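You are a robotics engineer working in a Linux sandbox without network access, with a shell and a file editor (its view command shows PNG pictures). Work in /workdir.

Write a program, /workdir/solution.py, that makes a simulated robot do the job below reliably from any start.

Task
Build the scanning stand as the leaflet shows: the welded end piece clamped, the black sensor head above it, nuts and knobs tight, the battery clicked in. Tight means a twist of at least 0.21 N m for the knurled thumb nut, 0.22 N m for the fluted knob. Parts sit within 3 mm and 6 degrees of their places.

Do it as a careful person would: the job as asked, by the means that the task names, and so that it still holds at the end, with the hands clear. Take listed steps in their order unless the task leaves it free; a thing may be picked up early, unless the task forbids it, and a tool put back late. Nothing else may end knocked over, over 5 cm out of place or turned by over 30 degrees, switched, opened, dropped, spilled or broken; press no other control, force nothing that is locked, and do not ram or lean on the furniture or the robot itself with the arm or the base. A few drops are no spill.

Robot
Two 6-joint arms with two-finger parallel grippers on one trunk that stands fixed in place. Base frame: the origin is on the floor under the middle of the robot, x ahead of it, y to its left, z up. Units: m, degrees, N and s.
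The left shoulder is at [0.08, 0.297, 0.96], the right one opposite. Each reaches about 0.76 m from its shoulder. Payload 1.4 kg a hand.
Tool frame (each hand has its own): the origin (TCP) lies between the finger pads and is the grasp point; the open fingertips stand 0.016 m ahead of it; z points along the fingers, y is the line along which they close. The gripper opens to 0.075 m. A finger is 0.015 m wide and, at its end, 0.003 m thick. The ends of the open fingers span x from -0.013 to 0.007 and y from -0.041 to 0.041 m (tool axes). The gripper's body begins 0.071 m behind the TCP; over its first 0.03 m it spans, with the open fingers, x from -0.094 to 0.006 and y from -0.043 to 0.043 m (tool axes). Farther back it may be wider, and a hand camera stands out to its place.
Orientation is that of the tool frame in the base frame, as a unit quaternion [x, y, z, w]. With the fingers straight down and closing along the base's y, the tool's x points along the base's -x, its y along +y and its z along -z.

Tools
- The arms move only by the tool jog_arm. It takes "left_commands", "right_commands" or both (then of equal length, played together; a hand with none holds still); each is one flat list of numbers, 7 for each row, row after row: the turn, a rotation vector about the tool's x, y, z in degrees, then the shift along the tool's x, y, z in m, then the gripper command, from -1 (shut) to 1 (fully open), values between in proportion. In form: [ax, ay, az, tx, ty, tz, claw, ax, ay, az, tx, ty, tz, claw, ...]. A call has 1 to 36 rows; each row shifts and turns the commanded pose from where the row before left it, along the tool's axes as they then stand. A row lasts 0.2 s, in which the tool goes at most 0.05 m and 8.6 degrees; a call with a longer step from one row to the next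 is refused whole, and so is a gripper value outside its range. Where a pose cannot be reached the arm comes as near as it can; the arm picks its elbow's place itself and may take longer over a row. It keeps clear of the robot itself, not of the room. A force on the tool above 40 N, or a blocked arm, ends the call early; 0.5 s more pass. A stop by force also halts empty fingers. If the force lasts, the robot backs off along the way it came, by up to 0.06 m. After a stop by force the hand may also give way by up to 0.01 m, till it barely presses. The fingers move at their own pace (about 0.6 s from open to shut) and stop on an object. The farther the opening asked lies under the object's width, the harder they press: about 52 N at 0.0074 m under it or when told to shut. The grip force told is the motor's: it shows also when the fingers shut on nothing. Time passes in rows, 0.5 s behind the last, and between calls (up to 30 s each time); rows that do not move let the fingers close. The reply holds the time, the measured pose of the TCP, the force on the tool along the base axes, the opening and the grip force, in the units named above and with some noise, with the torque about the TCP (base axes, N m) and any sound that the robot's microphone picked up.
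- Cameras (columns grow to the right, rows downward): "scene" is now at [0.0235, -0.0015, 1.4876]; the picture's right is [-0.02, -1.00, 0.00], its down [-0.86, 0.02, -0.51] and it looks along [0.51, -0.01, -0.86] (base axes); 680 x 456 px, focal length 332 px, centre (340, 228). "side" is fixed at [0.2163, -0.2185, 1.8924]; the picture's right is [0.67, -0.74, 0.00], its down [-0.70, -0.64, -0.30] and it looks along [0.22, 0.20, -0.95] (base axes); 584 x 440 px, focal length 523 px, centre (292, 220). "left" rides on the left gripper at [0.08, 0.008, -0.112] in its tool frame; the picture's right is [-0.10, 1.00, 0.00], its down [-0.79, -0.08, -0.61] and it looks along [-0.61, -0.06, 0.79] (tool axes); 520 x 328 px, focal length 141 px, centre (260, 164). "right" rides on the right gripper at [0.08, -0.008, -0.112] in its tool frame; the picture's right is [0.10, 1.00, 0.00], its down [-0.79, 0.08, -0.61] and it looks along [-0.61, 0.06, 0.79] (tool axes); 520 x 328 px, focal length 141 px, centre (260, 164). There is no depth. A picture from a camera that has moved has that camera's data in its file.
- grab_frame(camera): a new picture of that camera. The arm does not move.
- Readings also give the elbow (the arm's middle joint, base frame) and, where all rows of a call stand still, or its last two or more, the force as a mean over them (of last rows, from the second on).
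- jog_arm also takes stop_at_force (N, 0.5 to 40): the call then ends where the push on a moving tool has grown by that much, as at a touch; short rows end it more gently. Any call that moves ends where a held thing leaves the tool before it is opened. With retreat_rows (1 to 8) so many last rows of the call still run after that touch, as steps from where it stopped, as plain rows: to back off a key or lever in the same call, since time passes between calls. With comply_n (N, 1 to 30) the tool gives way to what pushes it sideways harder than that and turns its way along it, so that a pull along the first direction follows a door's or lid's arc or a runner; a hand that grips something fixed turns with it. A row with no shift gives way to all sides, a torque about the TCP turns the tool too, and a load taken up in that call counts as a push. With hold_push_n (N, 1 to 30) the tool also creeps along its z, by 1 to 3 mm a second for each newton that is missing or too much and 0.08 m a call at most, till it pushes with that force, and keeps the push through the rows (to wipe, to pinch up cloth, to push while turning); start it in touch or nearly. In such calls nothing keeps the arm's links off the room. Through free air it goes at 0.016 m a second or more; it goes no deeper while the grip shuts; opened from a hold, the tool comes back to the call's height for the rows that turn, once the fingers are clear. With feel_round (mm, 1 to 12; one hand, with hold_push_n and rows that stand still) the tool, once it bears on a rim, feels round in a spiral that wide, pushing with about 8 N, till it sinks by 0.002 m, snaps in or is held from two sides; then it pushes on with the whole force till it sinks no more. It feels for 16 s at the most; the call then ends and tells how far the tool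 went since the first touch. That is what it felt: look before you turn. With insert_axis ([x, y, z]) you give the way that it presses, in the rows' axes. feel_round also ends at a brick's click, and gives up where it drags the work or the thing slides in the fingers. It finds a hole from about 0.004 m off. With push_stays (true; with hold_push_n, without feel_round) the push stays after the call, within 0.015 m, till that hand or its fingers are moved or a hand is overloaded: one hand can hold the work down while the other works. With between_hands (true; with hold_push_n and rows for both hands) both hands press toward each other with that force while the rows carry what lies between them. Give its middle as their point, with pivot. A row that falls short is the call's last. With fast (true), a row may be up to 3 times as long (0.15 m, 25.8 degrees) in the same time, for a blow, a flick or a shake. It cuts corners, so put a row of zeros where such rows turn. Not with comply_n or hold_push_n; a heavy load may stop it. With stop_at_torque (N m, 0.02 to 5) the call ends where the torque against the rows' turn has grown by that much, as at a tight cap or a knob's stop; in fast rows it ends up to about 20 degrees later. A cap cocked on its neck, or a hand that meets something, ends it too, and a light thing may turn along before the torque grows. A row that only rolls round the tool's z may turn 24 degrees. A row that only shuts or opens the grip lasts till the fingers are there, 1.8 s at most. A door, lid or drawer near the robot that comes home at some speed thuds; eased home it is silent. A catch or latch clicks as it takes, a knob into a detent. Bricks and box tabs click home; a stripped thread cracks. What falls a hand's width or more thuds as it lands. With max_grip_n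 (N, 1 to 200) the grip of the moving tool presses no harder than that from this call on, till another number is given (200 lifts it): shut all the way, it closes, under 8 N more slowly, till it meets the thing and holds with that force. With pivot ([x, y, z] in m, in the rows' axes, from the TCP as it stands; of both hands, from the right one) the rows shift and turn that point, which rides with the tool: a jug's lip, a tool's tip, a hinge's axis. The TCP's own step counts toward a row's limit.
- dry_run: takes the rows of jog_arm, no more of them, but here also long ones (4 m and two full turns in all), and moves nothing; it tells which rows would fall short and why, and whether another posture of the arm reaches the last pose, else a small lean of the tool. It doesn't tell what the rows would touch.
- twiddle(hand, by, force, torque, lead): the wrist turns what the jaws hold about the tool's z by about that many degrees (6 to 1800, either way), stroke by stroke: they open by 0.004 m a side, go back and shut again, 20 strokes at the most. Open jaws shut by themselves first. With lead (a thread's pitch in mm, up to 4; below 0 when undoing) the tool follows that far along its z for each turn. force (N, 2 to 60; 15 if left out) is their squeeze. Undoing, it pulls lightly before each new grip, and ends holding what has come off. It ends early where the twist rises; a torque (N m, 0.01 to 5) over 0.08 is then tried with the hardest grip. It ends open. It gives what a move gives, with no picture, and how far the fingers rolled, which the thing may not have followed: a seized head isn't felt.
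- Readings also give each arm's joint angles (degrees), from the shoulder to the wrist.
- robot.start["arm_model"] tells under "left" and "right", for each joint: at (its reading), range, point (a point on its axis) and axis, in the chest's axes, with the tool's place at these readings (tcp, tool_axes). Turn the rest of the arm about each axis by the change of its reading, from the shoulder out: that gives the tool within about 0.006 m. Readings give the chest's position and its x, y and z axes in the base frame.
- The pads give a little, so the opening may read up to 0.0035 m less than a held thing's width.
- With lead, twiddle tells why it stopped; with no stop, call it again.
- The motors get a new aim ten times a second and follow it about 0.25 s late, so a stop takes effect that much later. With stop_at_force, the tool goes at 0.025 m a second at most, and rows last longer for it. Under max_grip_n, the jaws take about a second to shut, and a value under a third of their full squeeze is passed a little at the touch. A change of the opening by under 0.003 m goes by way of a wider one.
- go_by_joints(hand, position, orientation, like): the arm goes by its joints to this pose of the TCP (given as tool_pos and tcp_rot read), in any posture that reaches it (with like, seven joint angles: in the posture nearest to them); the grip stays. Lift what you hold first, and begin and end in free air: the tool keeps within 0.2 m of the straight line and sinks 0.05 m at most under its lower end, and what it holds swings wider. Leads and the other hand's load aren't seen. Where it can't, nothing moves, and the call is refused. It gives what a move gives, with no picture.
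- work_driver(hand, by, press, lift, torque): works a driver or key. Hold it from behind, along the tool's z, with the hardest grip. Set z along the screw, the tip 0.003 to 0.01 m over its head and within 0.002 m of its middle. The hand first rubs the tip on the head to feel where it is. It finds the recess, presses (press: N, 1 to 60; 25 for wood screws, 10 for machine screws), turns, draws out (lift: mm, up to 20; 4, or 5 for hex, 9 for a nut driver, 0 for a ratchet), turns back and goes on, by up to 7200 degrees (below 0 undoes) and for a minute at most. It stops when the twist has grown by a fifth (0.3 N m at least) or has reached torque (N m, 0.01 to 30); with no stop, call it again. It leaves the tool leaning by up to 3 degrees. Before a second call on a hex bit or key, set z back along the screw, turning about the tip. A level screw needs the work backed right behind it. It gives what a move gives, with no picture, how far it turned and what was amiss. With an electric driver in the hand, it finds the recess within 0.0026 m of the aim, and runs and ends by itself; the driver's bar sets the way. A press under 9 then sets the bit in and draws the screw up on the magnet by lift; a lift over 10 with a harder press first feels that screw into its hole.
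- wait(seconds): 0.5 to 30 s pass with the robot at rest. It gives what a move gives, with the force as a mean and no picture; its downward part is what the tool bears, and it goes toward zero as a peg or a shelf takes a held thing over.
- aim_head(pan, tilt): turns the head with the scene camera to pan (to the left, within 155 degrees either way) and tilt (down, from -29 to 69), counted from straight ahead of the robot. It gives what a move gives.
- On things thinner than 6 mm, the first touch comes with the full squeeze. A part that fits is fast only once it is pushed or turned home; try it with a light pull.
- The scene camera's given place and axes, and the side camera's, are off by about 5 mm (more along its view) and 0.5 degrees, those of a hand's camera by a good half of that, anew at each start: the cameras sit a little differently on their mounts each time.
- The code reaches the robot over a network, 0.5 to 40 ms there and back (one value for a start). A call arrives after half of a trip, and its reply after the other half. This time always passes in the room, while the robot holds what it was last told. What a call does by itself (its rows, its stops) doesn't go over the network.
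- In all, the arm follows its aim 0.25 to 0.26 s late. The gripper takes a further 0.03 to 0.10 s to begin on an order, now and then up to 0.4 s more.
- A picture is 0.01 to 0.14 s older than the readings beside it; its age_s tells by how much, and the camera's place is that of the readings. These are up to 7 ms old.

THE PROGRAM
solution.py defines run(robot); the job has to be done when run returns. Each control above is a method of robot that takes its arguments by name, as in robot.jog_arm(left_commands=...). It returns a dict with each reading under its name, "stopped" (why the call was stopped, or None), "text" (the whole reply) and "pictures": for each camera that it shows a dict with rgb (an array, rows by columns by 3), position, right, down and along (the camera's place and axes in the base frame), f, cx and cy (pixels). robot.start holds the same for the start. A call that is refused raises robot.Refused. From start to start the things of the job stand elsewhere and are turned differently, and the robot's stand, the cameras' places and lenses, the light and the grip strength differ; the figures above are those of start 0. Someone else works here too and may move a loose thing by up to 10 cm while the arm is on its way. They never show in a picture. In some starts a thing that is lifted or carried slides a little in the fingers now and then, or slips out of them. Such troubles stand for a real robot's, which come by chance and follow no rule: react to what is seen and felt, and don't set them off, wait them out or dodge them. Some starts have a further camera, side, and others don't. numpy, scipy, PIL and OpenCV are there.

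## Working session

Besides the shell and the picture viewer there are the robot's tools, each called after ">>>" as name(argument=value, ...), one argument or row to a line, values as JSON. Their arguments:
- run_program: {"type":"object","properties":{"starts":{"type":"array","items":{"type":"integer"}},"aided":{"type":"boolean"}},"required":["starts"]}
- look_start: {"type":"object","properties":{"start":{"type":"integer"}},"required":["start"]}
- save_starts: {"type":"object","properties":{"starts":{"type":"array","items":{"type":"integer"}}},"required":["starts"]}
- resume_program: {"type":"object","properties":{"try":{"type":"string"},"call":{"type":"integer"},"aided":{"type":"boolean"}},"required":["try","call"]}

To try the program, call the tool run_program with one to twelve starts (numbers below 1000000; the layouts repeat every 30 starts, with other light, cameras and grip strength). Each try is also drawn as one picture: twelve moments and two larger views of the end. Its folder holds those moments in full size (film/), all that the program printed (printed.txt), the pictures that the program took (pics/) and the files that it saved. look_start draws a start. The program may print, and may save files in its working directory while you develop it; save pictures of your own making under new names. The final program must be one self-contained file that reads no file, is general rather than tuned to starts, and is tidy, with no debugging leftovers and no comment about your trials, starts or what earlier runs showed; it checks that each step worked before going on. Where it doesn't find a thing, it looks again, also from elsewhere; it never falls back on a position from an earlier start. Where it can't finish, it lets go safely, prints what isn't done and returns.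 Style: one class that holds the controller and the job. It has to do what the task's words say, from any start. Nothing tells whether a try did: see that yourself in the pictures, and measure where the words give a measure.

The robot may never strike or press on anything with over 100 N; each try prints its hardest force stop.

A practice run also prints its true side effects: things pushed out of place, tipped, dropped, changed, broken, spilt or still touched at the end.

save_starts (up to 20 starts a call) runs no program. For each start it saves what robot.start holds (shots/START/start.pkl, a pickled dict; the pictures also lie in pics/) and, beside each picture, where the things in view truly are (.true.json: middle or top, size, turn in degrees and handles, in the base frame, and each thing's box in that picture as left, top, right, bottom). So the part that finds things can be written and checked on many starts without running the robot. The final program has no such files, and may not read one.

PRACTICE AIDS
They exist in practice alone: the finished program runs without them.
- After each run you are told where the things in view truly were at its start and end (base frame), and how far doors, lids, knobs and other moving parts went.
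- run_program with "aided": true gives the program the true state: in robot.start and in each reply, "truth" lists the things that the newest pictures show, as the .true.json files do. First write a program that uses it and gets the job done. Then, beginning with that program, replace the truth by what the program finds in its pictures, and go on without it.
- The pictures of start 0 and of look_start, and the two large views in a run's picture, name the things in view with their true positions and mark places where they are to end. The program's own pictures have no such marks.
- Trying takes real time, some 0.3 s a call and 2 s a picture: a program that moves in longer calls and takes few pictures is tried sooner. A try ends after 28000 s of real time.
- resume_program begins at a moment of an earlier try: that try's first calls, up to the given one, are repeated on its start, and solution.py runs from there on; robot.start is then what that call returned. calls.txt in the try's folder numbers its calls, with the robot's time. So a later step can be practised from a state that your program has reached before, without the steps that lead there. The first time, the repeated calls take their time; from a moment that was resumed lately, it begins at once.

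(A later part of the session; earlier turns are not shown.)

```bash
cd /workdir; cat dev/p3_*.py dev/p4_*.py
```

```text
# ----------------------------------------------------------------- seeing
# A view is a picture with its camera's pose, focal length and centre.

def view_of(picture):
    axes = np.stack([picture['right'], picture['down'], picture['along']], 1)
    rgb = np.asarray(picture['rgb'], np.float32)
    return Record(pose=pose(picture['position'], turn_between(np.eye(3), axes)), rgb=rgb,
                  focal=picture['f'], centre=np.array([picture['cx'], picture['cy']]) - 0.5,
                  floor=np.float32(0.15 * rgb.mean() + 1), fields={}, colours=None)


def project(view, points):
    """Pixel places and depths of points."""
    local = apply(inverse(view.pose), points)
    depth = np.maximum(local[..., 2], 1e-3)
    return local[..., :2] / depth[..., None] * view.focal + view.centre, depth


def in_picture(view, pixels, border=3):
    size = np.array(view.rgb.shape[1::-1])
    return ((pixels > border) & (pixels < size - 1 - border)).all(-1)


def ray_to_height(view, pixels, height):
    """Where the rays through these pixels meet a level plane."""
    flat = (np.asarray(pixels, float) - view.centre) / view.focal
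    rays = np.concatenate([flat, np.ones_like(flat[..., :1])], -1) @ view.pose[:3, :3].T
    eye = view.pose[:3, 3]
    return eye + rays * (height - eye[2]) / np.minimum(rays[..., 2:], -1e-3)


def sample(image, pixels, smooth=cv2.INTER_LINEAR):
    grid = pixels.reshape(-1, pixels.shape[-2], 2).astype(np.float32)
    values = cv2.remap(image, grid, None, smooth, borderMode=cv2.BORDER_REPLICATE)
    return values.reshape(pixels.shape[:-1] + image.shape[2:])


def hidden(eye, points, bodies, margin):
    """Which points lie behind one of these (shape, pose) bodies, grown by the margin."""
    out = np.zeros(len(points), bool)
    for shape, frame in bodies:
        back = inverse(frame)
        starts, end = apply(back, points), apply(back, eye)
        rays = unit(end - starts)
        for one in shape.solids:
            middle, planes, reach = one.middle, one.planes, np.linalg.norm(one.half) + abs(margin)
            along = np.maximum(np.sum((middle - starts) * rays, 1), 0)
            miss = np.linalg.norm(starts + rays * along[:, None] - middle, axis=1)
            near = np.flatnonzero((miss < reach) & ~out)
            if len(near):
                first = starts[near] @ planes[:, :3].T + planes[:, 3] - margin
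                fall = first - (planes[:, :3] @ end + planes[:, 3] - margin)
                cut = first / np.where(fall == 0, 1e-12, fall)
                enter = np.where(fall >= 0, cut, 0).max(1).clip(0, None)
                leave = np.where(fall < 0, cut, 1).min(1).clip(None, 1)
                out[near] = enter < leave
    return out


def outline(view, shape, frame, screens=(), most=300):
    """The places and tangents, in the shape's axes, of its edges that show in the view."""
    edges, eye = shape.edges, view.pose[:3, 3]
    to_eye = unit(apply(inverse(frame), eye) - edges[:, :3])
    face_a, face_b = np.sum(to_eye * edges[:, 6:9], 1), np.sum(to_eye * edges[:, 9:12], 1)
    bend = np.sum(edges[:, 6:9] * edges[:, 9:12], 1)
    sharp = (bend < 0.75) | (bend > 0.99995)
    edges = edges[(face_a * face_b < 0) | sharp & (np.minimum(face_a, face_b) > 0.15)]
    points = apply(frame, edges[:, :3])
    pixels, depth = project(view, points)
    ahead = project(view, apply(frame, edges[:, :3] + edges[:, 3:6] * edges[:, 12:]))[0]
    length = np.linalg.norm(ahead - pixels, axis=1) * (in_picture(view, pixels) & (depth > 0.02))
    marks = np.floor(np.cumsum(length) / max(1.0, length.sum() / most))
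    picked = np.flatnonzero(np.diff(marks, prepend=0))
    picked = picked[~hidden(eye, points[picked], [(shape, frame)], -0.1 * MM)]
    picked = picked[~hidden(eye, points[picked], screens, 1.5 * MM)]
    return edges[picked, :3], edges[picked, 3:6]


def pixels_and_normals(view, frame, places, tangents):
    pixels = project(view, apply(frame, places))[0]
    along = unit(project(view, apply(frame, places + tangents * 0.1 * MM))[0] - pixels)
    return pixels, np.stack([-along[..., 1], along[..., 0]], -1)


def edge_field(view, blur):
    """Edge strength from 0 to 1, as a vector at twice the edge's angle, blurred."""
    if blur not in view.fields:
        smooth = np.log(cv2.GaussianBlur(view.rgb, (0, 0), 0.7) + view.floor)
        dx, dy = (cv2.Sobel(smooth, -1, *order, scale=1 / 8) for order in ((1, 0), (0, 1)))
        field = np.dstack([(dx * dx - dy * dy).sum(2), (2 * dx * dy).sum(2)])
        field /= np.linalg.norm(field, axis=2, keepdims=True) + 0.006
        view.fields[blur] = cv2.GaussianBlur(field, (0, 0), blur) if blur else field
    return view.fields[blur]


def edge_support(view, frames, places, tangents, blur=0):
    """How well the outline lies on the picture's edges at each of these poses, up to 1."""
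    pixels, normals = pixels_and_normals(view, frames, places, tangents)
    doubled = np.stack([normals[..., 0] ** 2 - normals[..., 1] ** 2,
                        2 * normals[..., 0] * normals[..., 1]], -1)
    agreement = np.sum(sample(edge_field(view, blur), pixels) * doubled, -1)
    return (agreement * in_picture(view, pixels)).mean(-1)


def nearest_edges(view, pixels, normals, reach):
    """For each pixel, the step along its normal to the likeliest edge and that edge's weight."""
    steps = np.arange(-reach - 1, reach + 1.01, 0.5)
    line = pixels[:, None] + steps[:, None] * normals[:, None]
    aside = normals[:, None, ::-1] * (0.6, -0.6)
    profile = sum(sample(view.rgb, line + k * aside, cv2.INTER_CUBIC) for k in (-1, 1)) / 2
    level = profile.mean(1, keepdims=True) + view.floor
    slope = np.linalg.norm((profile[:, 2:] - profile[:, :-2]) / level, axis=2)
    before, here, after = slope[:, :-2], slope[:, 1:-1], slope[:, 2:]
    steps = steps[2:-2]
    strength = np.where((here >= before) & (here > after), here ** 2 / (here ** 2 + 0.015), 0)
    best = np.argmax(strength * np.exp(-(steps / reach) ** 2), 1)
    at = np.arange(len(best)), best
    curve = np.maximum(2 * here[at] - before[at] - after[at], 1e-6)
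    return steps[best] + np.clip(0.25 * (after[at] - before[at]) / curve, -0.5, 0.5), strength[at]


def fit(views, shape, frame, freedom, reaches=(4, 3, 2, 2), start=None, most=300):
    """Moves a shape onto the edges in these (view, screens) pairs.

    The columns of freedom are the motions about the shape's middle, each a shift and a rotation
    vector, by which it may be off frame at one sigma. Returns the pose, the amounts of these
    motions, what the pictures tell about the amounts, and the share of edges that were found.
    """
    middle = apply(frame, shape.middle)
    amounts = np.zeros(freedom.shape[1]) if start is None else start.copy()
    identity = np.eye(len(amounts))
    told, found, count = 0 * identity, 0.0, 0

    def moved():
        return about(middle, pose(*np.split(freedom @ amounts, 2))) @ frame

    for turn, reach in enumerate(reaches):
        now, rows = moved(), []
        if turn % 2 == 0:
            outlines = [outline(view, shape, now, screens, most) for view, screens in views]
        for (view, _), (places, tangents) in zip(views, outlines):
            if len(places) < 4:
                continue
            pixels, normals = pixels_and_normals(view, now, places, tangents)
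            points = apply(now, places)
            pull = np.stack([np.sum((project(view, points + 1e-5 * axis)[0] - pixels) * normals, 1)
                             for axis in (X, Y, Z)], 1) / 1e-5
            lever = np.cross(points - apply(now, shape.middle), pull)
            rows.append(np.column_stack([*nearest_edges(view, pixels, normals, reach),
                                         np.c_[pull, np.radians(lever)] @ freedom]))
        if not rows:
            break
        rows = np.vstack(rows)
        gaps, strength, effect = rows[:, 0], rows[:, 1], rows[:, 2:]
        step = 0 * amounts
        for width in reach * np.array([0.6, 0.4, 0.25, 0.2]):
            left = gaps - effect @ step
            weight = strength / (1 + (left / width) ** 2) ** 2 / (0.3 * reach) ** 2
            told = effect.T @ (effect * weight[:, None])
            step = np.linalg.solve(told + identity, effect.T @ (weight * gaps) - amounts)
        amounts += step
        count = len(gaps)
        found = np.mean((np.abs(gaps - effect @ step) < 0.8) & (strength > 0.2))
    return Record(pose=moved(), amounts=amounts, told=told, found=found, count=count)


def search(view, screens, shape, frame, freedom, tries=3000):
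    """Like fit in one view, for a shape that may be many pixels off."""
    places, tangents = outline(view, shape, frame, screens, 200)
    if len(places) < 20:
        return fit([(view, screens)], shape, frame, freedom)
    chance, middle = np.random.default_rng(0), apply(frame, shape.middle)
    basis = np.linalg.svd(freedom, full_matrices=False)[2]
    amounts = chance.normal(size=(tries, len(basis))) @ basis
    for blur, spread in ((5, 0.3), (3, 0.1), (2, 0.04), (1, 0)):
        frames = about(middle, small_motion(amounts @ freedom.T)) @ frame
        best = amounts[np.argsort(-edge_support(view, frames, places, tangents, blur))[:20]]
        nudges = chance.normal(0, spread, (1000, len(basis))) @ basis
        amounts = np.r_[best, np.repeat(best, 50, 0) + nudges]
    fits = [fit([(view, screens)], shape, frame, freedom, (6, 4, 3, 2, 2, 2), start, 500)
            for start in best[:3]]
    return max(fits, key=lambda one: one.found)


def sweep(view, shape, frame, spans):
    """The pose, within these spans in x, y and yaw of frame, at which a shape shows best."""
    spans = np.array(spans, float)
    for blur, steps in ((3, (0.01, 0.01, 3)), (1, (0.002, 0.002, 1))):
        places, tangents = outline(view, shape, frame, most=160)
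        xs, ys, yaws = (np.arange(-span, span + 1e-6, step) for span, step in zip(spans, steps))
        shifts, found = pose(corners_of(xs, ys, (0,))), []
        for yaw in yaws:
            frames = shifts @ about(frame[:3, 3], spin(Z, yaw)) @ frame
            support = edge_support(view, frames, places, tangents, blur)
            found.append((support.max(), frames[np.argmax(support)]))
        frame, spans = max(found, key=lambda one: one[0])[1], np.array(steps)
    return frame


def camera_freedom(view, point, shift=6 * MM, turn=0.5):
    """How a thing at this point seems to move when the camera is off its given pose."""
    freedom = np.diag([shift] * 3 + [turn] * 3)
    freedom[:3, 3:] = np.cross(np.radians(freedom[3:, 3:]), point - view.pose[:3, 3]).T
    return freedom


LEVEL, LEVEL_TURN = np.eye(6)[:, :2], np.eye(6)[:, 5:]


# ------------------------------------------------------------------- kit
# The bench's axes have their origin on the table top under the middle of the base plate.

DECK = 20
SIDES = (1, -1)
BLACK_RINGS = [(27, -50), (27, 50), (-27, 0)]
YELLOW_RINGS = [(-27, -50), (-27, 50)]
WHITE_RINGS = [(62, -100), (-62, 100)]
SPARE_HOLES = [(62, 0), (-62, 0), (62, 100), (-62, -100)]

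PLATE = joined(
    box(180, 340, 0, DECK, step=3),
    *[circle(11.3, DECK, *at) for at in BLACK_RINGS + YELLOW_RINGS + WHITE_RINGS],
    *[circle(4.9, DECK, *at) for at in SPARE_HOLES],
    *[painted('black', box(31.5, 31.5, DECK, 50, y=148 * s), window(18.7, 18.7, 50, y=148 * s),
              box(4, 13.5, DECK, 27, 14, 103 * s), box(4, 13.5, DECK, 27, -14, 103 * s))
      for s in SIDES],
    *[lathed((3, DECK), (3, 61), y=84 * s) for s in SIDES])
TABLE = joined(box(712, 1280, -40, 0, x=124, step=99))
LEAFLET = joined(box(2, 420, 0, 297, x=1, step=3))
RACKS = joined(
    box(88.5, 184, 0, 19, -121, 310, step=3),
    box(95, 12, 0, 16.5, 7.5, 371.5), box(95, 12, 0, 16.5, 7.5, 392),
    box(38, 102, 0, 4, 113, 318), *[box(28.5, 28.5, 4, 27, 113, 318 + 32 * s) for s in SIDES],
    box(12, 180, 0, 4, -156), *[box(70, 12, 0, 14, -156, 90 * s) for s in SIDES])
POST_RACK = pose([(113 * MM, (318 + 32 * s) * MM, 4 * MM) for s in SIDES])

# What has the colour of a part on the plate and the racks without being one.
MARKS = joined(
    *[lathed((11.5, DECK - 1), (11.5, DECK), x=x, y=y)
      for x, y in BLACK_RINGS + YELLOW_RINGS + WHITE_RINGS],
    *[lathed((5.5, DECK - 1), (5.5, DECK), x=x, y=y)
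      for x, y in SPARE_HOLES + [(x, y) for x in (-76, 76) for y in (-156, 156)]
      + [(x, y) for x in (-145, -97) for y in (239, 287, 335, 383)]],
    *[piece for s in SIDES for piece in (box(31.5, 31.5, DECK, 50, y=148 * s),
                                         box(32, 13.5, DECK, 27, y=103 * s))],
    box(95, 9, 0, 16.5, 7.5, 382))


def grips(height, width, ways=(0,), x=0, cost=0.0, tilts=range(-45, 56, 9)):
    """Grips on a part at this height: the hand leans by each tilt toward each of the ways."""
    return [Record(width=width * MM, cost=cost,
                   tool=pose((x * MM, 0, height * MM), way * Z) @ spin(Y, 180 - tilt) @ pose(-PAD))
            for way in ways for tilt in tilts]


def kind(shape, folds, seats, grips, rests=(0 * Y,)):
    """A sort of part: it looks alike so many times in a turn, and rests tipped in these ways."""
    tipped = pose(turn=rests)
    return Record(shape=shape, twins=spin(Z, np.arange(folds) * 360 / folds), round=folds == ROUND,
                  colour=next(one.colour for one in shape.solids if one.colour), grips=grips,
                  rests=shifted(tipped, -apply(tipped, shape.points).min(1) * Z),
                  seats=[pose(np.array(seat[:3]) * MM, seat[3] * Z) for seat in seats])


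PAD = np.array([-1, 0, 8]) * MM
ROUND = 24
STEM = lathed((4.7, 0), (4.7, 14))
BOTH_WAYS, ACROSS = (0, 180), (90, 270)

# The parts in the leaflet's order.
KINDS = {
    'rest button': kind(
        joined(STEM, painted('black', lathed((10, 14), (10, 28)))),
        ROUND, [(*at, 6, 0) for at in BLACK_RINGS], grips(25, 20) + grips(27, 20, cost=0.3),
        (0 * Y, 90 * Y, 70 * Y, 180 * Y)),
    'locating pin': kind(
        painted('brass', STEM, lathed((8, 14), (8, 28)), lathed((4, 28), (4, 34.5), (2.5, 41))),
        ROUND, [(*at, 6, 0) for at in YELLOW_RINGS], grips(25, 16) + grips(27, 16, cost=0.3),
        (0 * Y, 90 * Y)),
    'welded end piece': kind(
        painted('olive', box(130, 80, 0, 2.8), box(60, 40, 2.8, 43), window(56, 36, 43),
                circle(4.3, 2.8, 50, -27), circle(4.3, 2.8, -50, -27)),
        1, [(0, 0, 34, -90)], grips(26, 40, BOTH_WAYS) + grips(26, 60, ACROSS, cost=0.5)),
    'strap clamp': kind(
        painted('red', box(10, 22, 0, 16.8, x=-22), circle(4.5, 27, -3),
                solid(np.r_[corners_of((-27, 16), (-11, 11), (16.8, 27)),
                            corners_of((27,), (-8.9, 8.9), (16.8, 22.5))])),
        1, [(0, -81, DECK, 90), (0, 81, DECK, -90)], grips(23, 22, BOTH_WAYS, x=-3),
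        (21 * Y, 0 * Y, 90 * X, -90 * X, 180 * X)),
    'knurled thumb nut': kind(
        painted('brass', lathed((13.7, 0), (13.7, 16)), circle(4, 16)),
        ROUND, [(0, -84, 47, 0), (0, 84, 47, 0)], grips(11, 27) + grips(13, 27, cost=0.3),
        (0 * Y, 90 * Y)),
    'reference target': kind(
        joined(STEM, lathed((4.2, 26), (4.2, 34)),
               painted('white', lathed((7.5, 14), (7.5, 26)), ball(12, 44))),
        ROUND, [(*at, 6, 0) for at in WHITE_RINGS], grips(42, 24), (0 * Y, 81 * Y, 48 * Y)),
    'square post': kind(
        joined(painted('steel', box(18, 18, 0, 152)), lathed((3.8, 152), (3.8, 173))),
        4, [(0, -148, DECK, 0), (0, 148, DECK, 0)], grips(135, 18) + grips(100, 18),
        (0 * Y, 90 * Y)),
    'sensor bridge': kind(
        painted('blue', box(324, 56, 0, 10, step=3), circle(18, 10),
                *[joined(box(5, 40, 10, 16, 43 * s), circle(4.4, 10, 148 * s)) for s in SIDES]),
        2, [(0, 0, 172, 90)], grips(4, 56) + grips(11, 56, cost=1), (0 * X, 20 * X)),
    'fluted knob': kind(
        painted('black', lathed((8, 0), (8, 7)), lathed((17, 7), (17, 18), (11, 20.5), (3, 22))),
        ROUND, [(0, -148, 182, 0), (0, 148, 182, 0)], grips(12, 34) + grips(14, 34, cost=0.3),
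        (0 * Y, 38 * Y, 180 * Y)),
    'black sensor head': kind(
        joined(lathed((15.5, 0), (15.5, 15.5)), box(80, 50, 15.5, 21),
               painted('black', box(79, 49, 21, 73), box(50, 38, 73, 81), window(44, 32, 81))),
        2, [(0, 0, 166.5, 90)], grips(55, 50)),
    'battery': kind(
        painted('orange', box(42, 30, 0, 28)),
        2, [(0, 0, 239.5, 90)], grips(21, 30) + grips(21, 42, (90,))),
}
```

```bash
cd /workdir; cat dev/p5_*.py dev/p6_*.py
```

```text
# ------------------------------------------------------------------- arms

AXES = (Z, Y, Y, Y, X, Z)
LINKS = pose([(0.02, 0, 0), (0, 0, 0.264), (0.245, 0, 0.06), (0, 0, -0.074), (0, 0, 0),
              (-0.044, 0, -0.1663)])
MASSES = [(1, 1.47, (0, 0, 0.13)), (2, 0.98, (0.12, 0, 0.055)), (3, 0.47, (0.055, 0, -0.055)),
          (4, 0.4, (0, 0, 0)), (5, 0.6, (0, 0, -0.055))]
STRAIGHT = -76.24
LOWEST = np.array([-140, -80, STRAIGHT + 5, -174, -82, -110])
HIGHEST = np.array([140, 112, 80, -7, 82, 110])
FINGERS_DOWN = spin(Y, 180)

# About how far each joint trails its command through friction, and its N m for each degree.
DRAG = np.array([0.27, 0.8, 0.6, 0.65, 0.35, 0.4])
STIFFNESS = np.radians([80, 80, 80, 10, 10, 10])

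# What the readings may be off by, at one sigma. The first three rows are small motions of the
# camera on the hand, of the arm's foot and of the hand; the others are errors of the six joints.
MOUNT, FOOT, WANDER, OFFSET, GIVE, PLAY, SAG = range(7)
DOUBT = np.array([[3 * MM] * 3 + [0.25] * 3,
                  [10 * MM] * 3 + [1.0] * 3,
                  [0.7 * MM, 0.7 * MM, 1 * MM] + [0.25] * 3,
                  [1, 1.5, 1.5, 3, 2, 4],
                  [0.01, 0.1, 0.1, 0.3, 0.3, 0.01],
                  [0.15, 0.05, 0.05, 0.1, 0.1, 0.1],
                  [0.01, 0.05, 0.05, 0.3, 0.15, 0.01]])


def chain(joints):
    """The poses of the six links and of the tool, in the axes of the arm's foot."""
    frames, frame = [], np.eye(4)
    for k in range(6):
        frames.append(frame @ spin(AXES[k], joints[..., k]))
        frame = frames[-1] @ LINKS[k]
    return frames + [frame @ FINGERS_DOWN]


def joints_for(tool):
    """The joint angles for a tool pose in the foot's axes; out of reach the arm is straight."""
    wrist = apply(tool, np.array([-0.044, 0, -0.1663]))
    swing = heading(wrist)
    hand = (spin(Z, -swing) @ tool @ FINGERS_DOWN)[..., :3, :3]
    pitch = np.arctan2(hand[..., 0, 2], hand[..., 2, 2])
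    out = np.hypot(wrist[..., 0], wrist[..., 1]) - 0.02 + 0.074 * np.sin(pitch)
    up = wrist[..., 2] + 0.074 * np.cos(pitch)
    upper, fore = 0.264, np.hypot(0.245, 0.06)
    bend = np.arccos(np.clip((out ** 2 + up ** 2 - upper ** 2 - fore ** 2) / (2 * upper * fore),
                             -1, 1))
    shoulder = np.arctan2(out, up) - np.arctan2(fore * np.sin(bend), upper + fore * np.cos(bend))
    elbow = bend + np.radians(STRAIGHT)
    rest = [shoulder, elbow, pitch - shoulder - elbow, -np.arcsin(hand[..., 1, 2].clip(-1, 1)),
            np.arctan2(hand[..., 1, 0], hand[..., 1, 1])]
    return np.stack([swing, *np.degrees(rest)], -1)


def weight_torques(joints):
    frames, torques = chain(joints), np.zeros_like(joints)
    for link, mass, centre in MASSES:
        at = apply(frames[link], np.array(centre, float))
        for k in range(link + 1):
            moment = np.cross(at - frames[k][..., :3, 3], -9.81 * mass * Z)
            torques[..., k] += np.sum(moment * (frames[k][..., :3, :3] @ AXES[k]), -1)
    return torques


def strain(joints, point, force, moment=(0, 0, 0)):
    """How far the command must lead the joints to exert this force and moment at a point."""
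    torques = [(np.cross(point - frame[:3, 3], force) + moment) @ frame[:3, :3] @ axis
               for frame, axis in zip(chain(joints), AXES)]
    return np.array(torques) / STIFFNESS


def joint_errors(errors, joints, sides):
    """By how much the joints truly stand off their readings, on these sides of their play."""
    load = weight_torques(joints)
    return (errors[..., OFFSET, :] + errors[..., GIVE, :] * load - errors[..., PLAY, :] * sides
            + errors[..., SAG, :] * np.tanh(load / 0.03))


def true_tool(arm, errors):
    """Where the tool truly is on the bench, given these errors of the readings."""
    joints = arm.joints + joint_errors(errors, arm.joints, arm.sides)
    return (small_motion(errors[..., FOOT, :]) @ arm.foot @ chain(joints)[-1]
            @ small_motion(errors[..., WANDER, :]))


def true_foot(arm):
    return small_motion(arm.errors[FOOT]) @ arm.foot


def posture(arm, tools):
    """The true joint angles that put the tool at these poses on the bench."""
    wander = small_motion(arm.errors[WANDER])
    return joints_for(inverse(true_foot(arm)) @ tools @ inverse(wander))


def leeway(joints):
    """How far the joint nearest to its limit is from it."""
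    return np.minimum(joints - LOWEST, HIGHEST - joints).min(-1)


# A finger from its tip to its root: z, the least x and the thickness.
FINGER = np.array([(16, -5, 2.5), (10, -10, 3.2), (-8, -23, 6), (-34, -48, 16), (-50, -68, 23),
                   (-71, -94, 23)])


def finger_outline(gap):
    half = gap / 2 / MM
    line = [(6.5, half + 22.95, -50), (6.5, half + 16, -34), (6.5, half + 5.9, -8),
            (6.5, half + 2.57, 14.2), (6.5, half, 14.2), (-10.1, half, 10), (-24, half, -10),
            (-35.2, half, -28)]
    facing = np.array([0.6, 0, -0.8])
    return joined(*[drawn(np.array(line) * (1, s, 1), facing, closed=False) for s in SIDES])


@cache
def hand_shape(gap_mm):
    pieces = [solid(corners_of((-94, 8), (-50, 50), (-105, -68)), 50),
              lathed((34, -105), (34, -200), x=-44)]
    for s in SIDES:
        for section in (FINGER[:3], FINGER[2:]):
            pieces.append(solid(np.vstack([
                corners_of((x, 6.5), (s * gap_mm / 2, s * (gap_mm / 2 + thick)), (z,))
                for z, x, thick in section]), 50))
    return joined(*pieces)


@cache
def hand_balls(side, gap_mm):
    """Balls, as rows of place and radius in the tool's axes, that cover the hand and camera."""
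    balls = [(x, y, -88, 23) for x in (-77, -44, -11) for y in (-33, 0, 33)]
    balls += [(-44, 0, z, 40) for z in (-125, -155, -185)] + [(84, 8 * side, -117, 21)]
    balls += [(x, 4 * side, -120, 11) for x in (5, 22, 39, 56)]
    for z in (14, 9, 3, -4, -12, -22, -33, -45, -58):
        least, thick = (np.interp(-z, -FINGER[:, 0], FINGER[:, k]) for k in (1, 2))
        radius = thick / 2 + np.interp(-z, (-14, 20), (0.6, 3))
        count = int((6.5 - least - thick) / (1.6 * radius + 1)) + 2
        balls += [(x, s * (gap_mm + thick) / 2, z, radius) for s in SIDES
                  for x in np.linspace(least + thick / 2, 6.5 - thick / 2, count)]
    return np.array(balls) * MM


TRUNK = joined(box(480, 960, 0, 905, x=-65), lathed((70, 900), (70, 1550)),
               *[lathed((80, 900), (80, 1000), x=60, y=300 * s) for s in SIDES])
LINK_BALLS = {2: np.array([(x, 0, 60, 42) for x in (50, 100, 150, 200, 245)]) * MM,
              3: np.array([(45, 0, -25, 42), (45, 0, -74, 45), (0, 0, -74, 42)]) * MM}
LINK_SHAPES = {1: joined(box(90, 100, -50, 310)), 2: joined(box(330, 90, -45, 100, x=120)),
               3: joined(box(130, 90, -115, 40, x=25)), 6: joined(box(100, 46, -134, -98, x=52))}


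def arm_bodies(arm):
    """The arm's links and its hand as (shape, pose) bodies."""
    frames = true_foot(arm) @ np.array(chain(posture(arm, arm.tool)))
    return ([(shape, frames[link]) for link, shape in LINK_SHAPES.items()]
            + [(hand_shape(round(arm.gap / MM)), arm.tool)])


def arm_room(arm, joints, gap, bodies, load=np.zeros((0, 4)), enough=0.03):
    """The arm's distance from the bodies in these postures; load holds more balls on the hand."""
    frames = chain(joints)
    balls = {**LINK_BALLS, 6: np.r_[hand_balls(arm.side, round(gap / MM)), load]}
    centres = [apply(true_foot(arm) @ frames[link], rows[:, :3]) for link, rows in balls.items()]
    radii = np.vstack(list(balls.values()))[:, 3]
    return room(np.concatenate(centres, -2), radii, bodies, enough)


def room(centres, radii, bodies, enough=0.03):
    """For each set of balls, the least distance to these bodies, capped at enough."""
    points = centres.reshape(-1, 3)
    radii = np.broadcast_to(radii, centres.shape[:-1]).ravel()
    free = np.full(len(points), enough)
    for shape, frame in bodies:
        corners = apply(frame, shape.points)
        near = np.arange(len(points))
        for k in (2, 1, 0):
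            at, margin = points[near, k], radii[near] + enough
            near = near[(at > corners[:, k].min() - margin) & (at < corners[:, k].max() + margin)]
        local = apply(inverse(frame), points[near])
        for one in shape.solids if len(near) else ():
            off = local - one.middle
            over = np.abs(off) - one.half
            if one.round:
                over = np.c_[np.hypot(off[:, 0], off[:, 1]) - one.half[0], over[:, 2]]
            distance = np.linalg.norm(over.clip(0, None), axis=1) + over.max(1).clip(None, 0)
            free[near] = np.minimum(free[near], distance - radii[near])
    return free.reshape(centres.shape[:-1]).min(-1)


# --------------------------------------------------------- spotting parts

def ramp(values, none, full):
    return np.clip((values - none) / (full - none), 0, 1)


def cover(view, bodies, colour=None):
    """The pixels that these bodies, or their solids of one colour, take up."""
    mask = np.zeros(view.rgb.shape[:2], np.uint8)
    for shape, frame in bodies:
        for one in shape.solids:
            if colour in (None, one.colour):
                pixels, depth = project(view, apply(frame, one.corners))
                if depth.max() > 0.01:
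                    corners = np.int32(pixels.clip(-1e4, 1e4) * 16)
                    cv2.fillConvexPoly(mask, cv2.convexHull(corners), 1, shift=4)
    return mask


def grown(mask, pixels):
    return cv2.dilate(mask, cv2.getStructuringElement(cv2.MORPH_ELLIPSE, (2 * pixels + 1,) * 2))


def colour_maps(view, screens):
    """For each colour of the kit, how much each pixel has it, judged against the table's wood."""
    spots = corners_of(np.arange(-0.21, 0.4, 0.02), np.arange(-0.57, 0.58, 0.02), (0.002,))
    pixels, depth = project(view, spots)
    bare = in_picture(view, pixels) & (depth > 0.03) & ~hidden(view.pose[:3, 3], spots, screens, 0)
    wood = sample(view.rgb, pixels[None, bare])[0] if bare.any() else view.rgb.reshape(-1, 3)
    red, green, blue = np.moveaxis(np.log(view.rgb / np.median(wood + 1, 0) + 0.04), 2, 0)
    blur = [cv2.GaussianBlur(one, (0, 0), 0.7) for one in (green - red, blue - green)]
    light, (greener, bluer) = np.maximum(red, green - 0.15), blur
    return {
        'black': ramp(light, -0.55, -0.95) * ramp(greener, -0.4, -0.2) * ramp(greener, 0.6, 0.4)
        * ramp(bluer, -0.45, -0.2),
        'brass': ramp(bluer, -0.22, -0.5) * ramp(greener, -0.48, -0.36) * ramp(greener, 0.12, 0.04),
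        'red': ramp(greener, -0.25, -0.5) * ramp(bluer, -0.45, -0.25),
        'orange': ramp(greener, -0.08, -0.2) * ramp(bluer, -0.04, -0.2),
        'steel': ramp(bluer + greener, 0.04, 0.14) * ramp(light, -1, -0.7),
        'white': ramp(bluer, 0.06, 0.18) * ramp(light, -0.6, -0.1) * ramp(greener, 0.5, 0.35),
        'olive': np.maximum(ramp(greener - 0.55 * bluer, 0.05, 0.11) * ramp(greener, 0.02, 0.07),
                            ramp(light, -0.6, -1) * ramp(bluer, 0.15, 0))
        * ramp(greener, 0.45, 0.3) * ramp(greener, -0.25, -0.1),
        'blue': ramp(greener, 0.33, 0.55)}


def evidence(view, bodies):
    """For each colour: 1 where it shows unexplained, -1 where not, near 0 where things confuse."""
    fixed = [(PLATE, ORIGIN), (RACKS, ORIGIN)]
    rows, columns = np.indices(view.rgb.shape[:2])
    ground = ray_to_height(view, np.dstack([columns, rows]), 0.015) - TABLE.middle
    on_table = (np.abs(ground[..., :2]) < TABLE.solids[0].half[:2] + 0.01).all(-1)
    on_table &= ground[..., 0] + np.abs(ground[..., 1]) < 0.8
    grey = grown(cover(view, fixed), 2) > 0
    busy = (grown(cover(view, bodies + [(MARKS, ORIGIN)]), 2) > 0) | ~on_table
    maps = {}
    for colour, share in view.colours.items():
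        confusing = busy | grey & (colour in ('white', 'steel', 'olive'))
        trust = np.where(share > 0.5, np.where(confusing, 0.1, 1), np.where(busy, 0.3, 1))
        maps[colour] = np.float32((2 * share - 1) * trust)
    return maps


def likeness(view, maps, kind, frame, screens=(), slide=0.0):
    """How much the picture looks like the part at this pose, up to about 2.

    The part may slide level by this share of its size in the picture; its best pose comes second.
    """
    middle = apply(frame, kind.shape.middle)
    pixels, depth = project(view, apply(frame, kind.shape.points))
    places, tangents = outline(view, kind.shape, frame, screens, 100)
    if depth.min() < 0.02 or len(places) < 6:
        return 0.0, frame
    corner, size = np.floor(pixels.min(0)) - 5, np.int32(np.ptp(pixels, axis=0)) + 12
    crop = Record(pose=view.pose, focal=view.focal, centre=view.centre - corner,
                  rgb=np.empty((*size[::-1], 0)))
    inside = cover(crop, [(kind.shape, frame)], kind.colour)
    whole = grown(cover(crop, [(kind.shape, frame)]), 1)
    steps = np.linspace(-1, 1, 11) * slide * np.sqrt(whole.sum()) if slide else (0,)
    shifts = corners_of(steps, steps, (0,))[:, None, :2]

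    def over(mask):
        spots = np.argwhere(mask)[:, ::-1] + corner
        return sample(maps[kind.colour], spots[::len(spots) // 250 + 1] + shifts)

    if not inside.any():
        return 0.0, frame
    frames = shifted(np.repeat(frame[None], len(shifts), 0), ray_to_height(
        view, project(view, middle)[0] + shifts[:, 0], middle[2]) - middle if slide else 0)
    score = (over(inside).mean(1) - 1.5 * over(grown(whole, 2) - whole).clip(0, 1).mean(1)
             + 1.5 * edge_support(view, frames, places, tangents, 1 if slide else 0))
    return score.max(), frames[np.argmax(score)]


def ground_height(points):
    """The height of the table, the plate or the peg block under these points."""
    heights = np.zeros(points.shape[:-1])
    for one in (PLATE.solids[0], RACKS.solids[0]):
        heights[(np.abs(points - one.middle) < one.half)[..., :2].all(-1)] = 2 * one.half[2]
    return heights


def blobs(view, maps, kind, centre, reach):
    """Places within reach of the centre where the part's colour gathers."""
    steps, found = np.arange(-reach, reach, 3 * MM), []
    for level in (0, DECK * MM):
        grid = corners_of(centre[0] + steps, centre[1] + steps, (level,))
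        grid = grid.reshape(len(steps), len(steps), 3)
        pixels, depth = project(view, grid + min(kind.shape.middle[2], 0.035) * Z)
        share = sample(maps[kind.colour], pixels) * (in_picture(view, pixels) & (depth > 0.03))
        share = cv2.GaussianBlur(ramp(share, 0.12, 1), (0, 0), 0.45 * kind.shape.radius / (3 * MM),
                                 borderType=cv2.BORDER_CONSTANT)
        peaks = (share >= cv2.dilate(share, np.ones((5, 5)))) & (share > 0.08)
        if level:
            peaks &= ground_height(grid) > 0
        found += zip(share[peaks], grid[peaks])
    return [place for _, place in sorted(found, key=lambda one: -one[0])]


def rest_poses(kind):
    """Poses in which the part can lie with its middle over the origin, and how odd each is."""
    for number, rest in enumerate(kind.rests):
        folds = len(kind.twins) if abs(rest[2, 2]) > 0.99 else 1
        step = 5 if kind.shape.radius > 0.1 else 15 if number == 0 else 30
        for yaw in np.arange(0, 360 / folds - 1, step):
            frame = spin(Z, yaw) @ rest
            odd = 0.25 * (rest[2, 2] < 0.9)
            yield shifted(frame, -apply(frame, kind.shape.middle) * (1, 1, 0)), odd


def settled(shots, kind, frame, tip=1.0, rise=1.5 * MM):
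    """The part's likeness and pose after a fit to these (view, maps, screens) shots."""
    freedom = np.diag([6 * MM, 6 * MM, rise, tip, tip, 12])
    frame = fit([(view, screens) for view, _, screens in shots], kind.shape, frame, freedom,
                (4, 3, 2, 2) if len(shots) > 1 else (3, 2, 2, 2)).pose
    return np.mean([likeness(view, maps, kind, frame, screens)[0]
                    for view, maps, screens in shots]), frame


def best_pose(shots, kind, place):
    """The likeness and pose of a part that rests about here."""
    view, maps, _ = shots[0]
    guesses = [(*likeness(view, maps, kind, shifted(frame, place), slide=0.45), odd)
               for frame, odd in rest_poses(kind)]
    guesses.sort(key=lambda one: one[2] - one[0])
    rise, fits = 10 * MM if kind.shape.radius > 0.1 else 1.5 * MM, []
    for score, frame, odd in guesses[:2 + 2 * len(shots)]:
        if score >= guesses[0][0] - 0.5:
            frame = likeness(view, maps, kind, frame, slide=0.15)[1]
            score, frame = settled(shots, kind, frame, rise=rise)
            fits.append((score - odd - 0.15 * (place[2] > 0), frame))
    return max(fits, key=lambda one: one[0])


LIKELY = 0.7

# Large parts are looked for first, so that their patches are not taken for small ones.
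SEARCH_ORDER = [('sensor bridge', 'welded end piece', 'battery'),
                ('black sensor head', 'strap clamp'),
                ('fluted knob', 'rest button', 'knurled thumb nut', 'locating pin',
                 'reference target'),
                ('square post',)]


def middle_of(part):
    return apply(part.pose, part.kind.shape.middle)


def apart(a, b):
    """The level distance between points."""
    return np.linalg.norm((a - b)[..., :2], axis=-1)
```

```bash
cd /workdir; cat dev/p7_*.py dev/p80_*.py dev/p81_*.py
```

```text
# -------------------------------------------------------------- the job

WIDE_OPEN = 0.075


class StandBuilder:
    """Finds the parts, and puts them together in the leaflet's order."""

    def __init__(self, robot):
        self.robot = robot
        self.chance = np.random.default_rng(0)
        self.fixtures = [(TABLE, ORIGIN), (PLATE, ORIGIN), (RACKS, ORIGIN)]
        self.trunk = []
        self.parts = []
        self.scene_pose = None
        self.arms = [self.new_arm('left', 1), self.new_arm('right', -1)]
        self.read(robot.start)

    def new_arm(self, name, side):
        stand = pose((0.06, 0.3 * side, 0.96))
        return Record(name=name, side=side, stand=stand, foot=stand, errors=0 * DOUBT,
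                      spread=np.diag(DOUBT.ravel() ** 2), joints=None, command=None, synced=False,
                      drag=np.array([-DRAG, DRAG]), ways=np.zeros(6), opening=WIDE_OPEN, mount=None,
                      part=None, hold=None)

    # ---------------------------------------------------------- moving

    def read(self, reply):
        """Takes the readings of a reply into the arms' state."""
        for arm in self.arms:
            arm.angles = list(reply[f'{arm.name}_joint angles'])
            arm.gap = max(0.0, reply[f'{arm.name}_finger_gap'])
            arm.force = np.array(reply.get(f'{arm.name}_mean force')
                                 or reply[f'{arm.name}_wrist_force'])
            arm.moment = np.array(reply[f'{arm.name}_moment'])
            signs = (-arm.side, 1, 1, 1, arm.side, arm.side)
            tool = chain((np.delete(arm.angles, 2) - (0, 0, 90, 90, 90, 0)) * signs)[-1]
            tool[:3, 3] = reply[f'{arm.name}_tool_pos'] - arm.stand[:3, 3]
            before, arm.joints = arm.joints, joints_for(tool)
            if arm.command is None:
                arm.command = arm.joints - strain(arm.joints, tool[:3, 3], arm.force, arm.moment)
                arm.synced = False
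            if before is not None:
                self.forget(arm, np.exp(-np.abs(arm.joints - before).max() / 20))
            arm.sides = np.tanh((arm.command - arm.joints) / DRAG * 2)
            arm.tool = true_tool(arm, arm.errors)
            if arm.part:
                arm.part.pose = arm.tool @ arm.hold
        return reply

    @staticmethod
    def forget(arm, kept):
        """Lets the part of the hand's error that follows no rule fade to this share."""
        share = np.ones_like(DOUBT)
        share[WANDER] = kept
        arm.errors = arm.errors * share
        fresh = (1 - share ** 2) * DOUBT ** 2
        arm.spread = arm.spread * np.outer(share, share) + np.diag(fresh.ravel())

    def send(self, arm, commands, **options):
        """Plays these joint commands, one or more rows each; returns the last reply."""
        rows, aim = [], chain(arm.command)[-1]
        claw = float(np.clip(2 * arm.opening / WIDE_OPEN - 1, -1, 1))
        for goal in chain(np.array(commands))[-1]:
            count = 1 + int(max(np.linalg.norm(goal[:3, 3] - aim[:3, 3]) / 0.048,
                                np.linalg.norm(turn_between(aim, goal)) / 8.4))
            for step in between(aim, goal, np.arange(1, count + 1) / count):
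                change, aim = inverse(aim) @ step, step
                rows.append([*turn_between(ORIGIN, change), *change[:3, 3], claw])
        for first in range(0, len(rows), 36):
            flat = np.ravel(rows[first:first + 36]).tolist()
            reply = self.robot.jog_arm(**{f'{arm.name}_commands': flat}, **options)
            if reply['stopped']:
                break
        arm.command = None if reply['stopped'] else commands[-1]
        return self.read(reply)

    def sync(self, arm):
        """Gives the arm an absolute command, so that it is known where the next rows start."""
        aim = arm.stand @ chain(arm.command)[-1]
        try:
            self.read(self.robot.go_by_joints(
                hand=arm.name, position=aim[:3, 3].tolist(), like=arm.angles,
                orientation=Rotation.from_matrix(aim[:3, :3]).as_quat().tolist()))
            arm.synced = True
        except self.robot.Refused:
            arm.synced = False

    def follow(self, arm, path, free=True, lead=0, rest=1, **options):
        """Moves through these true postures, leading each joint by its friction.

        In free air the friction is learnt from how far the joints trail at the end.
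        """
        ways = []
        for step in np.diff(path, axis=0, prepend=[posture(arm, arm.tool)]):
            arm.ways = np.clip(arm.ways + step / DRAG * 6, -1, 1)
            ways.append(arm.ways)
        ways = np.array(ways)
        drag = arm.drag.mean(0) + ways * np.diff(arm.drag, axis=0) / 2
        commands = list(path - joint_errors(arm.errors, path - arm.errors[OFFSET], ways)
                        + drag + lead)
        reply = self.send(arm, commands + commands[-1:] * rest, **options)
        if free and reply['stopped']:
            raise RuntimeError(f"the {arm.name} arm was {reply['stopped']}")
        if free and np.linalg.norm(np.diff(chain(np.array([arm.command, arm.joints]))[-1]
                                           [:, :3, 3], axis=0)) > 0.03:
            arm.command, arm.synced = arm.joints, False
            raise RuntimeError(f'the {arm.name} arm fell short of its way')
        if free:
            surplus = arm.command - arm.joints - drag[-1]
            weights = np.clip([-arm.ways, arm.ways], 0, 1)
            arm.drag = np.clip(arm.drag + 0.7 * weights * surplus,
                               [-2.5 * DRAG, -0.3 * DRAG], [0.3 * DRAG, 2.5 * DRAG])
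        return reply

    def glide(self, arm, tool, step=0.012, **options):
        """Moves the tool straight to this pose."""
        count = 1 + int(max(np.linalg.norm(tool[:3, 3] - arm.tool[:3, 3]) / step,
                            np.linalg.norm(turn_between(arm.tool, tool)) / 6))
        tools = between(arm.tool, tool, np.arange(1, count + 1) / count)
        return self.follow(arm, posture(arm, tools), **options)

    def open_to(self, arm, opening, **options):
        arm.opening = min(opening, WIDE_OPEN)
        return self.send(arm, [arm.command] * 2, **options)

    def bodies(self, arm=None, without=None):
        """All that may stand in the way of this arm, or in a camera's view."""
        skipped = (without, arm and arm.part)
        return (self.fixtures + (self.trunk if arm else [])
                + [(part.kind.shape, part.pose) for part in self.parts
                   if not any(part is other for other in skipped)]
                + [body for other in self.arms if other is not arm for body in arm_bodies(other)])

    def travel(self, arm, tool):
        """Moves the tool to this pose, round everything on the bench."""
        if not arm.synced:
            self.sync(arm)
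        corners = self.route(arm, tool)
        places = chain(corners)[-1][:, :3, 3]
        rows = np.maximum(np.linalg.norm(np.diff(places, axis=0), axis=1) / 0.04,
                          np.abs(np.diff(corners, axis=0)).max(1) / 8)
        marks = np.r_[0, np.cumsum(rows + 1e-6)]
        count = int(marks[-1]) + 4
        pace = np.minimum(np.minimum(np.arange(count), np.arange(count)[::-1]) + 1, 3)
        stops = np.cumsum(pace) / pace.sum() * marks[-1]
        self.follow(arm, np.stack([np.interp(stops, marks, one) for one in corners.T], 1))

    def route(self, arm, tool):
        """The corners, as postures, of a short way with room to spare."""
        bodies, gap, load = self.bodies(arm), max(arm.gap, arm.opening), np.zeros((0, 4))
        if arm.part:
            edges = arm.part.kind.shape.edges
            points = apply(arm.hold, edges[::len(edges) // 70 + 1, :3])
            load = np.c_[points, np.full(len(points), 2 * MM)]
        ends = posture(arm, np.array([arm.tool, tool]))
        at_ends = arm_room(arm, ends, gap, bodies, load)
        nodes = np.vstack([self.detours(arm, ends[0]), self.detours(arm, ends[1])])
        nodes = np.r_[ends, nodes[arm_room(arm, nodes, gap, bodies, load) > 0.004]]
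        places = chain(nodes)[-1][:, :3, 3]
        lengths = (np.linalg.norm(places[:, None] - places, axis=2) + 0.03
                   + np.abs(nodes[:, None] - nodes).max(2) * 0.002)

        @cache
        def spare(first, second):
            count = 3 + int(lengths[first, second] / 0.012)
            postures = np.linspace(nodes[first], nodes[second], count)
            away = np.linalg.norm(chain(postures)[-1][:, None, :3, 3] - places[:2], axis=2)
            free = arm_room(arm, postures, gap, bodies, load)
            return np.where(free > (at_ends - MM + 0.15 * away).min(1), np.inf, free).min()

        for wanted in (0.022, 0.012, 0.004):
            costs = lengths.copy()
            while True:
                earlier = dijkstra(costs, indices=1, return_predecessors=True)[1]
                if earlier[0] < 0:
                    break
                way = [0]
                while way[-1] != 1:
                    way.append(earlier[way[-1]])
                tight = next((leg for leg in zip(way, way[1:]) if spare(*leg) < wanted), None)
                if tight is None:
                    return nodes[way]
                costs[tight] = costs[tight[::-1]] = 0
        raise RuntimeError(f'the {arm.name} arm finds no free way')

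    def detours(self, arm, joints):
        """Postures above this one and drawn back from it, also with the wrist straightened."""
        foot, plain = true_foot(arm), joints * (1, 1, 1, 1, 0, 0)
        out = spin(Z, joints[0])[:3, 0]
        shifts = [up * Z - back * out for up in (0.03, 0.08, 0.14, 0.21, 0.3)
                  for back in (0, 0.04, 0.11, 0.22)]
        tools = np.array([shifted(foot @ chain(one)[-1], shift)
                          for one in (joints, plain) for shift in shifts])
        postures = posture(arm, tools)
        return postures[leeway(postures) > 0]

    def parking(self, arm):
        return arm.foot @ chain(np.array([48 * arm.side, -3, 9, -42, 0, 0.0]))[-1]

    def park(self, arm):
        if np.linalg.norm(arm.tool[:3, 3] - self.parking(arm)[:3, 3]) > 0.04:
            self.travel(arm, self.parking(arm))

    # ----------------------------------------------------- calibrating

    def picture(self, camera):
        return view_of(self.robot.grab_frame(camera=camera)['pictures'][camera])

    def find_bench(self):
        """Clears the head camera's view, and finds the base plate in it."""
        for arm in self.arms:
            self.sync(arm)
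            self.glide(arm, self.parking(arm), step=0.035)
        for tilt in (56, 50, 62):
            self.read(self.robot.aim_head(pan=0, tilt=tilt))
            view = self.picture('scene')
            guess = sweep(view, PLATE, pose((0.52, 0, 0.74)), (0.2, 0.3, 12))
            best = fit([(view, [])], PLATE, guess, np.c_[LEVEL * 0.03, LEVEL_TURN * 5,
                                                         camera_freedom(view, guess[:3, 3])],
                       (5, 4, 3, 2, 2, 2), most=600)
            if best.found > 0.55:
                bench = pose(best.pose[:3, 3], heading(best.pose[:3, 0]) * Z)
                self.scene_pose = inverse(best.pose) @ view.pose
                for arm in self.arms:
                    arm.foot = inverse(bench) @ arm.stand
                    arm.tool = true_tool(arm, arm.errors)
                view.pose = self.scene_pose
                self.trunk = [(TRUNK, inverse(bench))]
                leaning = pose((0.22, 0, 0), 30 * Y)
                self.fixtures.append((LEAFLET, sweep(view, LEAFLET, leaning, (0.1, 0.2, 18))))
                return view
        raise RuntimeError('the base plate is not to be seen')

    def learn(self, arm, view, screens, shape, camera_for, far=False):
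        """Corrects the arm's errors by how a known shape shows in a picture of its camera.

        camera_for gives the camera's pose in the shape's axes for given errors.
        """
        view.pose = camera_for(arm.errors)
        values, vectors = np.linalg.eigh(arm.spread / np.outer(DOUBT, DOUBT))
        root = DOUBT.reshape(-1, 1) * vectors * np.sqrt(values.clip(0, None))
        seeming = view.pose @ inverse(camera_for(arm.errors + 0.01 * root.T.reshape(-1, 7, 6)))
        turns = Rotation.from_matrix(seeming[:, :3, :3]).as_rotvec(degrees=True)
        freedom = 100 * np.c_[apply(seeming, shape.middle) - shape.middle, turns].T
        if far:
            best = search(view, screens, shape, ORIGIN, freedom)
        else:
            best = fit([(view, screens)], shape, ORIGIN, freedom, (5, 4, 3, 2, 2, 2), most=500)
        if best.count < 60 or best.found < 0.55:
            return False
        arm.errors = arm.errors + (root @ best.amounts).reshape(7, 6)
        arm.spread = root @ np.linalg.solve(np.eye(len(root)) + best.told / 2, root.T)
        view.pose = camera_for(arm.errors)
        return True

    def look(self, arm, far=False):
        """A picture from the hand, whose pose is corrected by the base plate where that shows."""
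        view = self.picture(arm.name)
        if arm.mount is None:
            arm.mount = inverse(arm.stand @ chain(arm.joints)[-1]) @ view.pose
        if far:
            self.learn(arm, view, [], finger_outline(arm.gap),
                       lambda errors: arm.mount @ small_motion(errors[..., MOUNT, :]), far)
        self.forget(arm, 0.97)

        def camera_for(errors):
            return true_tool(arm, errors) @ arm.mount @ small_motion(errors[..., MOUNT, :])

        screens = self.bodies(arm)[2:] + arm_bodies(arm)[-1:]
        if arm.part:
            screens.append((arm.part.kind.shape, arm.part.pose))
        view.anchored = self.learn(arm, view, screens, PLATE, camera_for, far)
        view.tool = arm.tool = true_tool(arm, arm.errors)
        view.hand = arm_bodies(arm)[-1]
        if arm.part:
            arm.part.pose = arm.tool @ arm.hold
        return view

    def viewpoints(self, arm, target, nearest, farthest, margin=0.025, without=None):
        """Tool poses, with room round them, from which the hand's camera sees this point."""
        count, uniform = 5000, self.chance.uniform
        swing = heading(target - arm.foot[:3, 3])
        tools = (spin(Z, swing + uniform(-80, 80, count)) @ spin(Y, uniform(-80, 0, count))
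                 @ spin(Z, uniform(-90, 90, count)) @ FINGERS_DOWN)
        rays = unit(np.c_[uniform(-0.35, 0.1, count), uniform(-0.7, 0.7, count), np.ones(count)])
        eye = np.array([0.08, 0.008 * arm.side, -0.112])
        spots = eye + rays * uniform(nearest, farthest, (count, 1))
        tools = shifted(tools, target - np.einsum('nij,nj->ni', tools[:, :3, :3], spots))
        tools = tools[leeway(posture(arm, tools)) > 8][:500]
        free = arm_room(arm, posture(arm, tools), WIDE_OPEN, self.bodies(arm), enough=2 * margin)
        tools = tools[free > margin]
        return tools[~hidden(target, apply(tools, eye), self.bodies(arm, without), 0)]

    def calibrate(self, arm):
        """Looks at the base plate from unlike postures till the arm's errors are known."""
        seen = []
        for _ in range(16):
            tools = self.viewpoints(arm, 0.03 * Z, 0.2, 0.36, 0.03 if seen else 0.06)
            eyes = apply(tools, np.array([0.08, 0, -0.112]))
            tools = tools[angle(eyes, Z) < (65 if seen else 50)]
            postures = posture(arm, tools)
            if seen:
                merit = np.linalg.norm((postures[:, None] - seen) * (3, 1, 1, 1, 1, 0.5),
                                       axis=2).min(1)
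            else:
                merit = -np.abs(postures[:, 4:]).sum(1)
            self.travel(arm, tools[np.argmax(merit)])
            if self.look(arm, far=len(seen) < 3).anchored:
                seen.append(postures[np.argmax(merit)])
            if len(seen) == 7:
                return self.park(arm)
        raise RuntimeError(f'the {arm.name} camera does not find the base plate')

    # --------------------------------------------------- finding parts

    def shots(self, views, without=None):
        """Each view with its colour evidence and with what may hide a part in it."""
        known = self.fixtures[3:] + [(part.kind.shape, part.pose) for part in self.parts
                                     if part is not without]
        shots = []
        for view in views:
            screens = self.fixtures[1:3] + known + view.robot
            if view.colours is None:
                view.colours = colour_maps(view, screens)
            shots.append((view, evidence(view, known + view.robot), screens))
        return shots

    def lacking(self, name):
        return len(KINDS[name].seats) - sum(part.name == name for part in self.parts)

    def spot(self, views, centre, reach, wanted):
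        """Adds the parts of the wanted kinds that show within reach of the centre."""
        def add(name, score, frame):
            self.parts.append(Record(name=name, kind=KINDS[name], pose=frame, seat=None,
                                     score=score + 0.5 * len(views)))

        for frame in POST_RACK if 'square post' in wanted else ():
            vacant = all(apart(part.pose[:3, 3], frame[:3, 3]) > 0.015 for part in self.parts)
            if vacant and apart(frame[:3, 3], centre) < reach:
                score, frame = settled(self.shots(views), KINDS['square post'], frame)
                if score > 0.2:
                    add('square post', score + 1, frame)
        for names in SEARCH_ORDER:
            names = [name for name in names
                     if name in wanted and (self.lacking(name) or name != 'square post')]
            shots, found, taken = names and self.shots(views), [], []
            for name in names:
                kind = KINDS[name]
                for place in blobs(*shots[0][:2], kind, centre, reach)[:len(kind.seats) * 5 - 2]:
                    score, frame = best_pose(shots, kind, place)
                    size = cover(views[0], [(kind.shape, frame)], kind.colour).sum() + 1
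                    if score > LIKELY:
                        found.append((score + 0.3 * np.log(size), score, frame, name))
            for _, score, frame, name in sorted(found, key=lambda one: -one[0]):
                body = [(KINDS[name].shape, frame)]
                mask = cover(views[0], body)
                if (mask & cover(views[0], taken)).sum() < 0.35 * mask.sum():
                    add(name, score, frame)
                    taken += body
            for name in names:
                while self.lacking(name) < 0:
                    self.drop_from_list(min(self.loose(name), key=lambda part: part.score))

    def loose(self, name=None):
        return [part for part in self.parts if part.seat is None and name in (None, part.name)
                and not any(part is arm.part for arm in self.arms)]

    def drop_from_list(self, part):
        self.parts = [other for other in self.parts if other is not part]

    def shows(self, views, part):
        """How much the views look like the part where it is thought to be."""
        return settled(self.shots(views, part), part.kind, part.pose)[0]

    def renew(self, views, centre, reach):
        """Finds the loose parts round this point afresh; hidden ones are kept as they were."""
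        stale = [part for part in self.loose() if apart(middle_of(part), centre) < reach]
        for part in stale:
            self.drop_from_list(part)
        colours = [part.kind.colour for part in stale]
        self.spot(views, centre, reach + 0.02, [name for name in KINDS if self.lacking(name)
                                                or KINDS[name].colour in colours])
        for part in stale:
            alone = all(apart(middle_of(part), middle_of(other)) > 0.02 for other in self.loose())
            if alone and self.lacking(part.name) and self.shows(views, part) > -0.35:
                part.score = 0
                self.parts.append(part)

    def measure(self, views, part):
        """Fits a part closely, and lets it lean or stand higher if the views ask for that."""
        shots = self.shots(views, part)
        score, part.pose = settled(shots, part.kind, part.pose, tip=0.3)
        free_score, free = settled(shots, part.kind, part.pose, tip=15, rise=10 * MM)
        free_score, free = settled(shots, part.kind, free, tip=15, rise=10 * MM)
        if free_score > score and angle(free[:3, 2], part.pose[:3, 2]) > 4:
            part.pose = free
```

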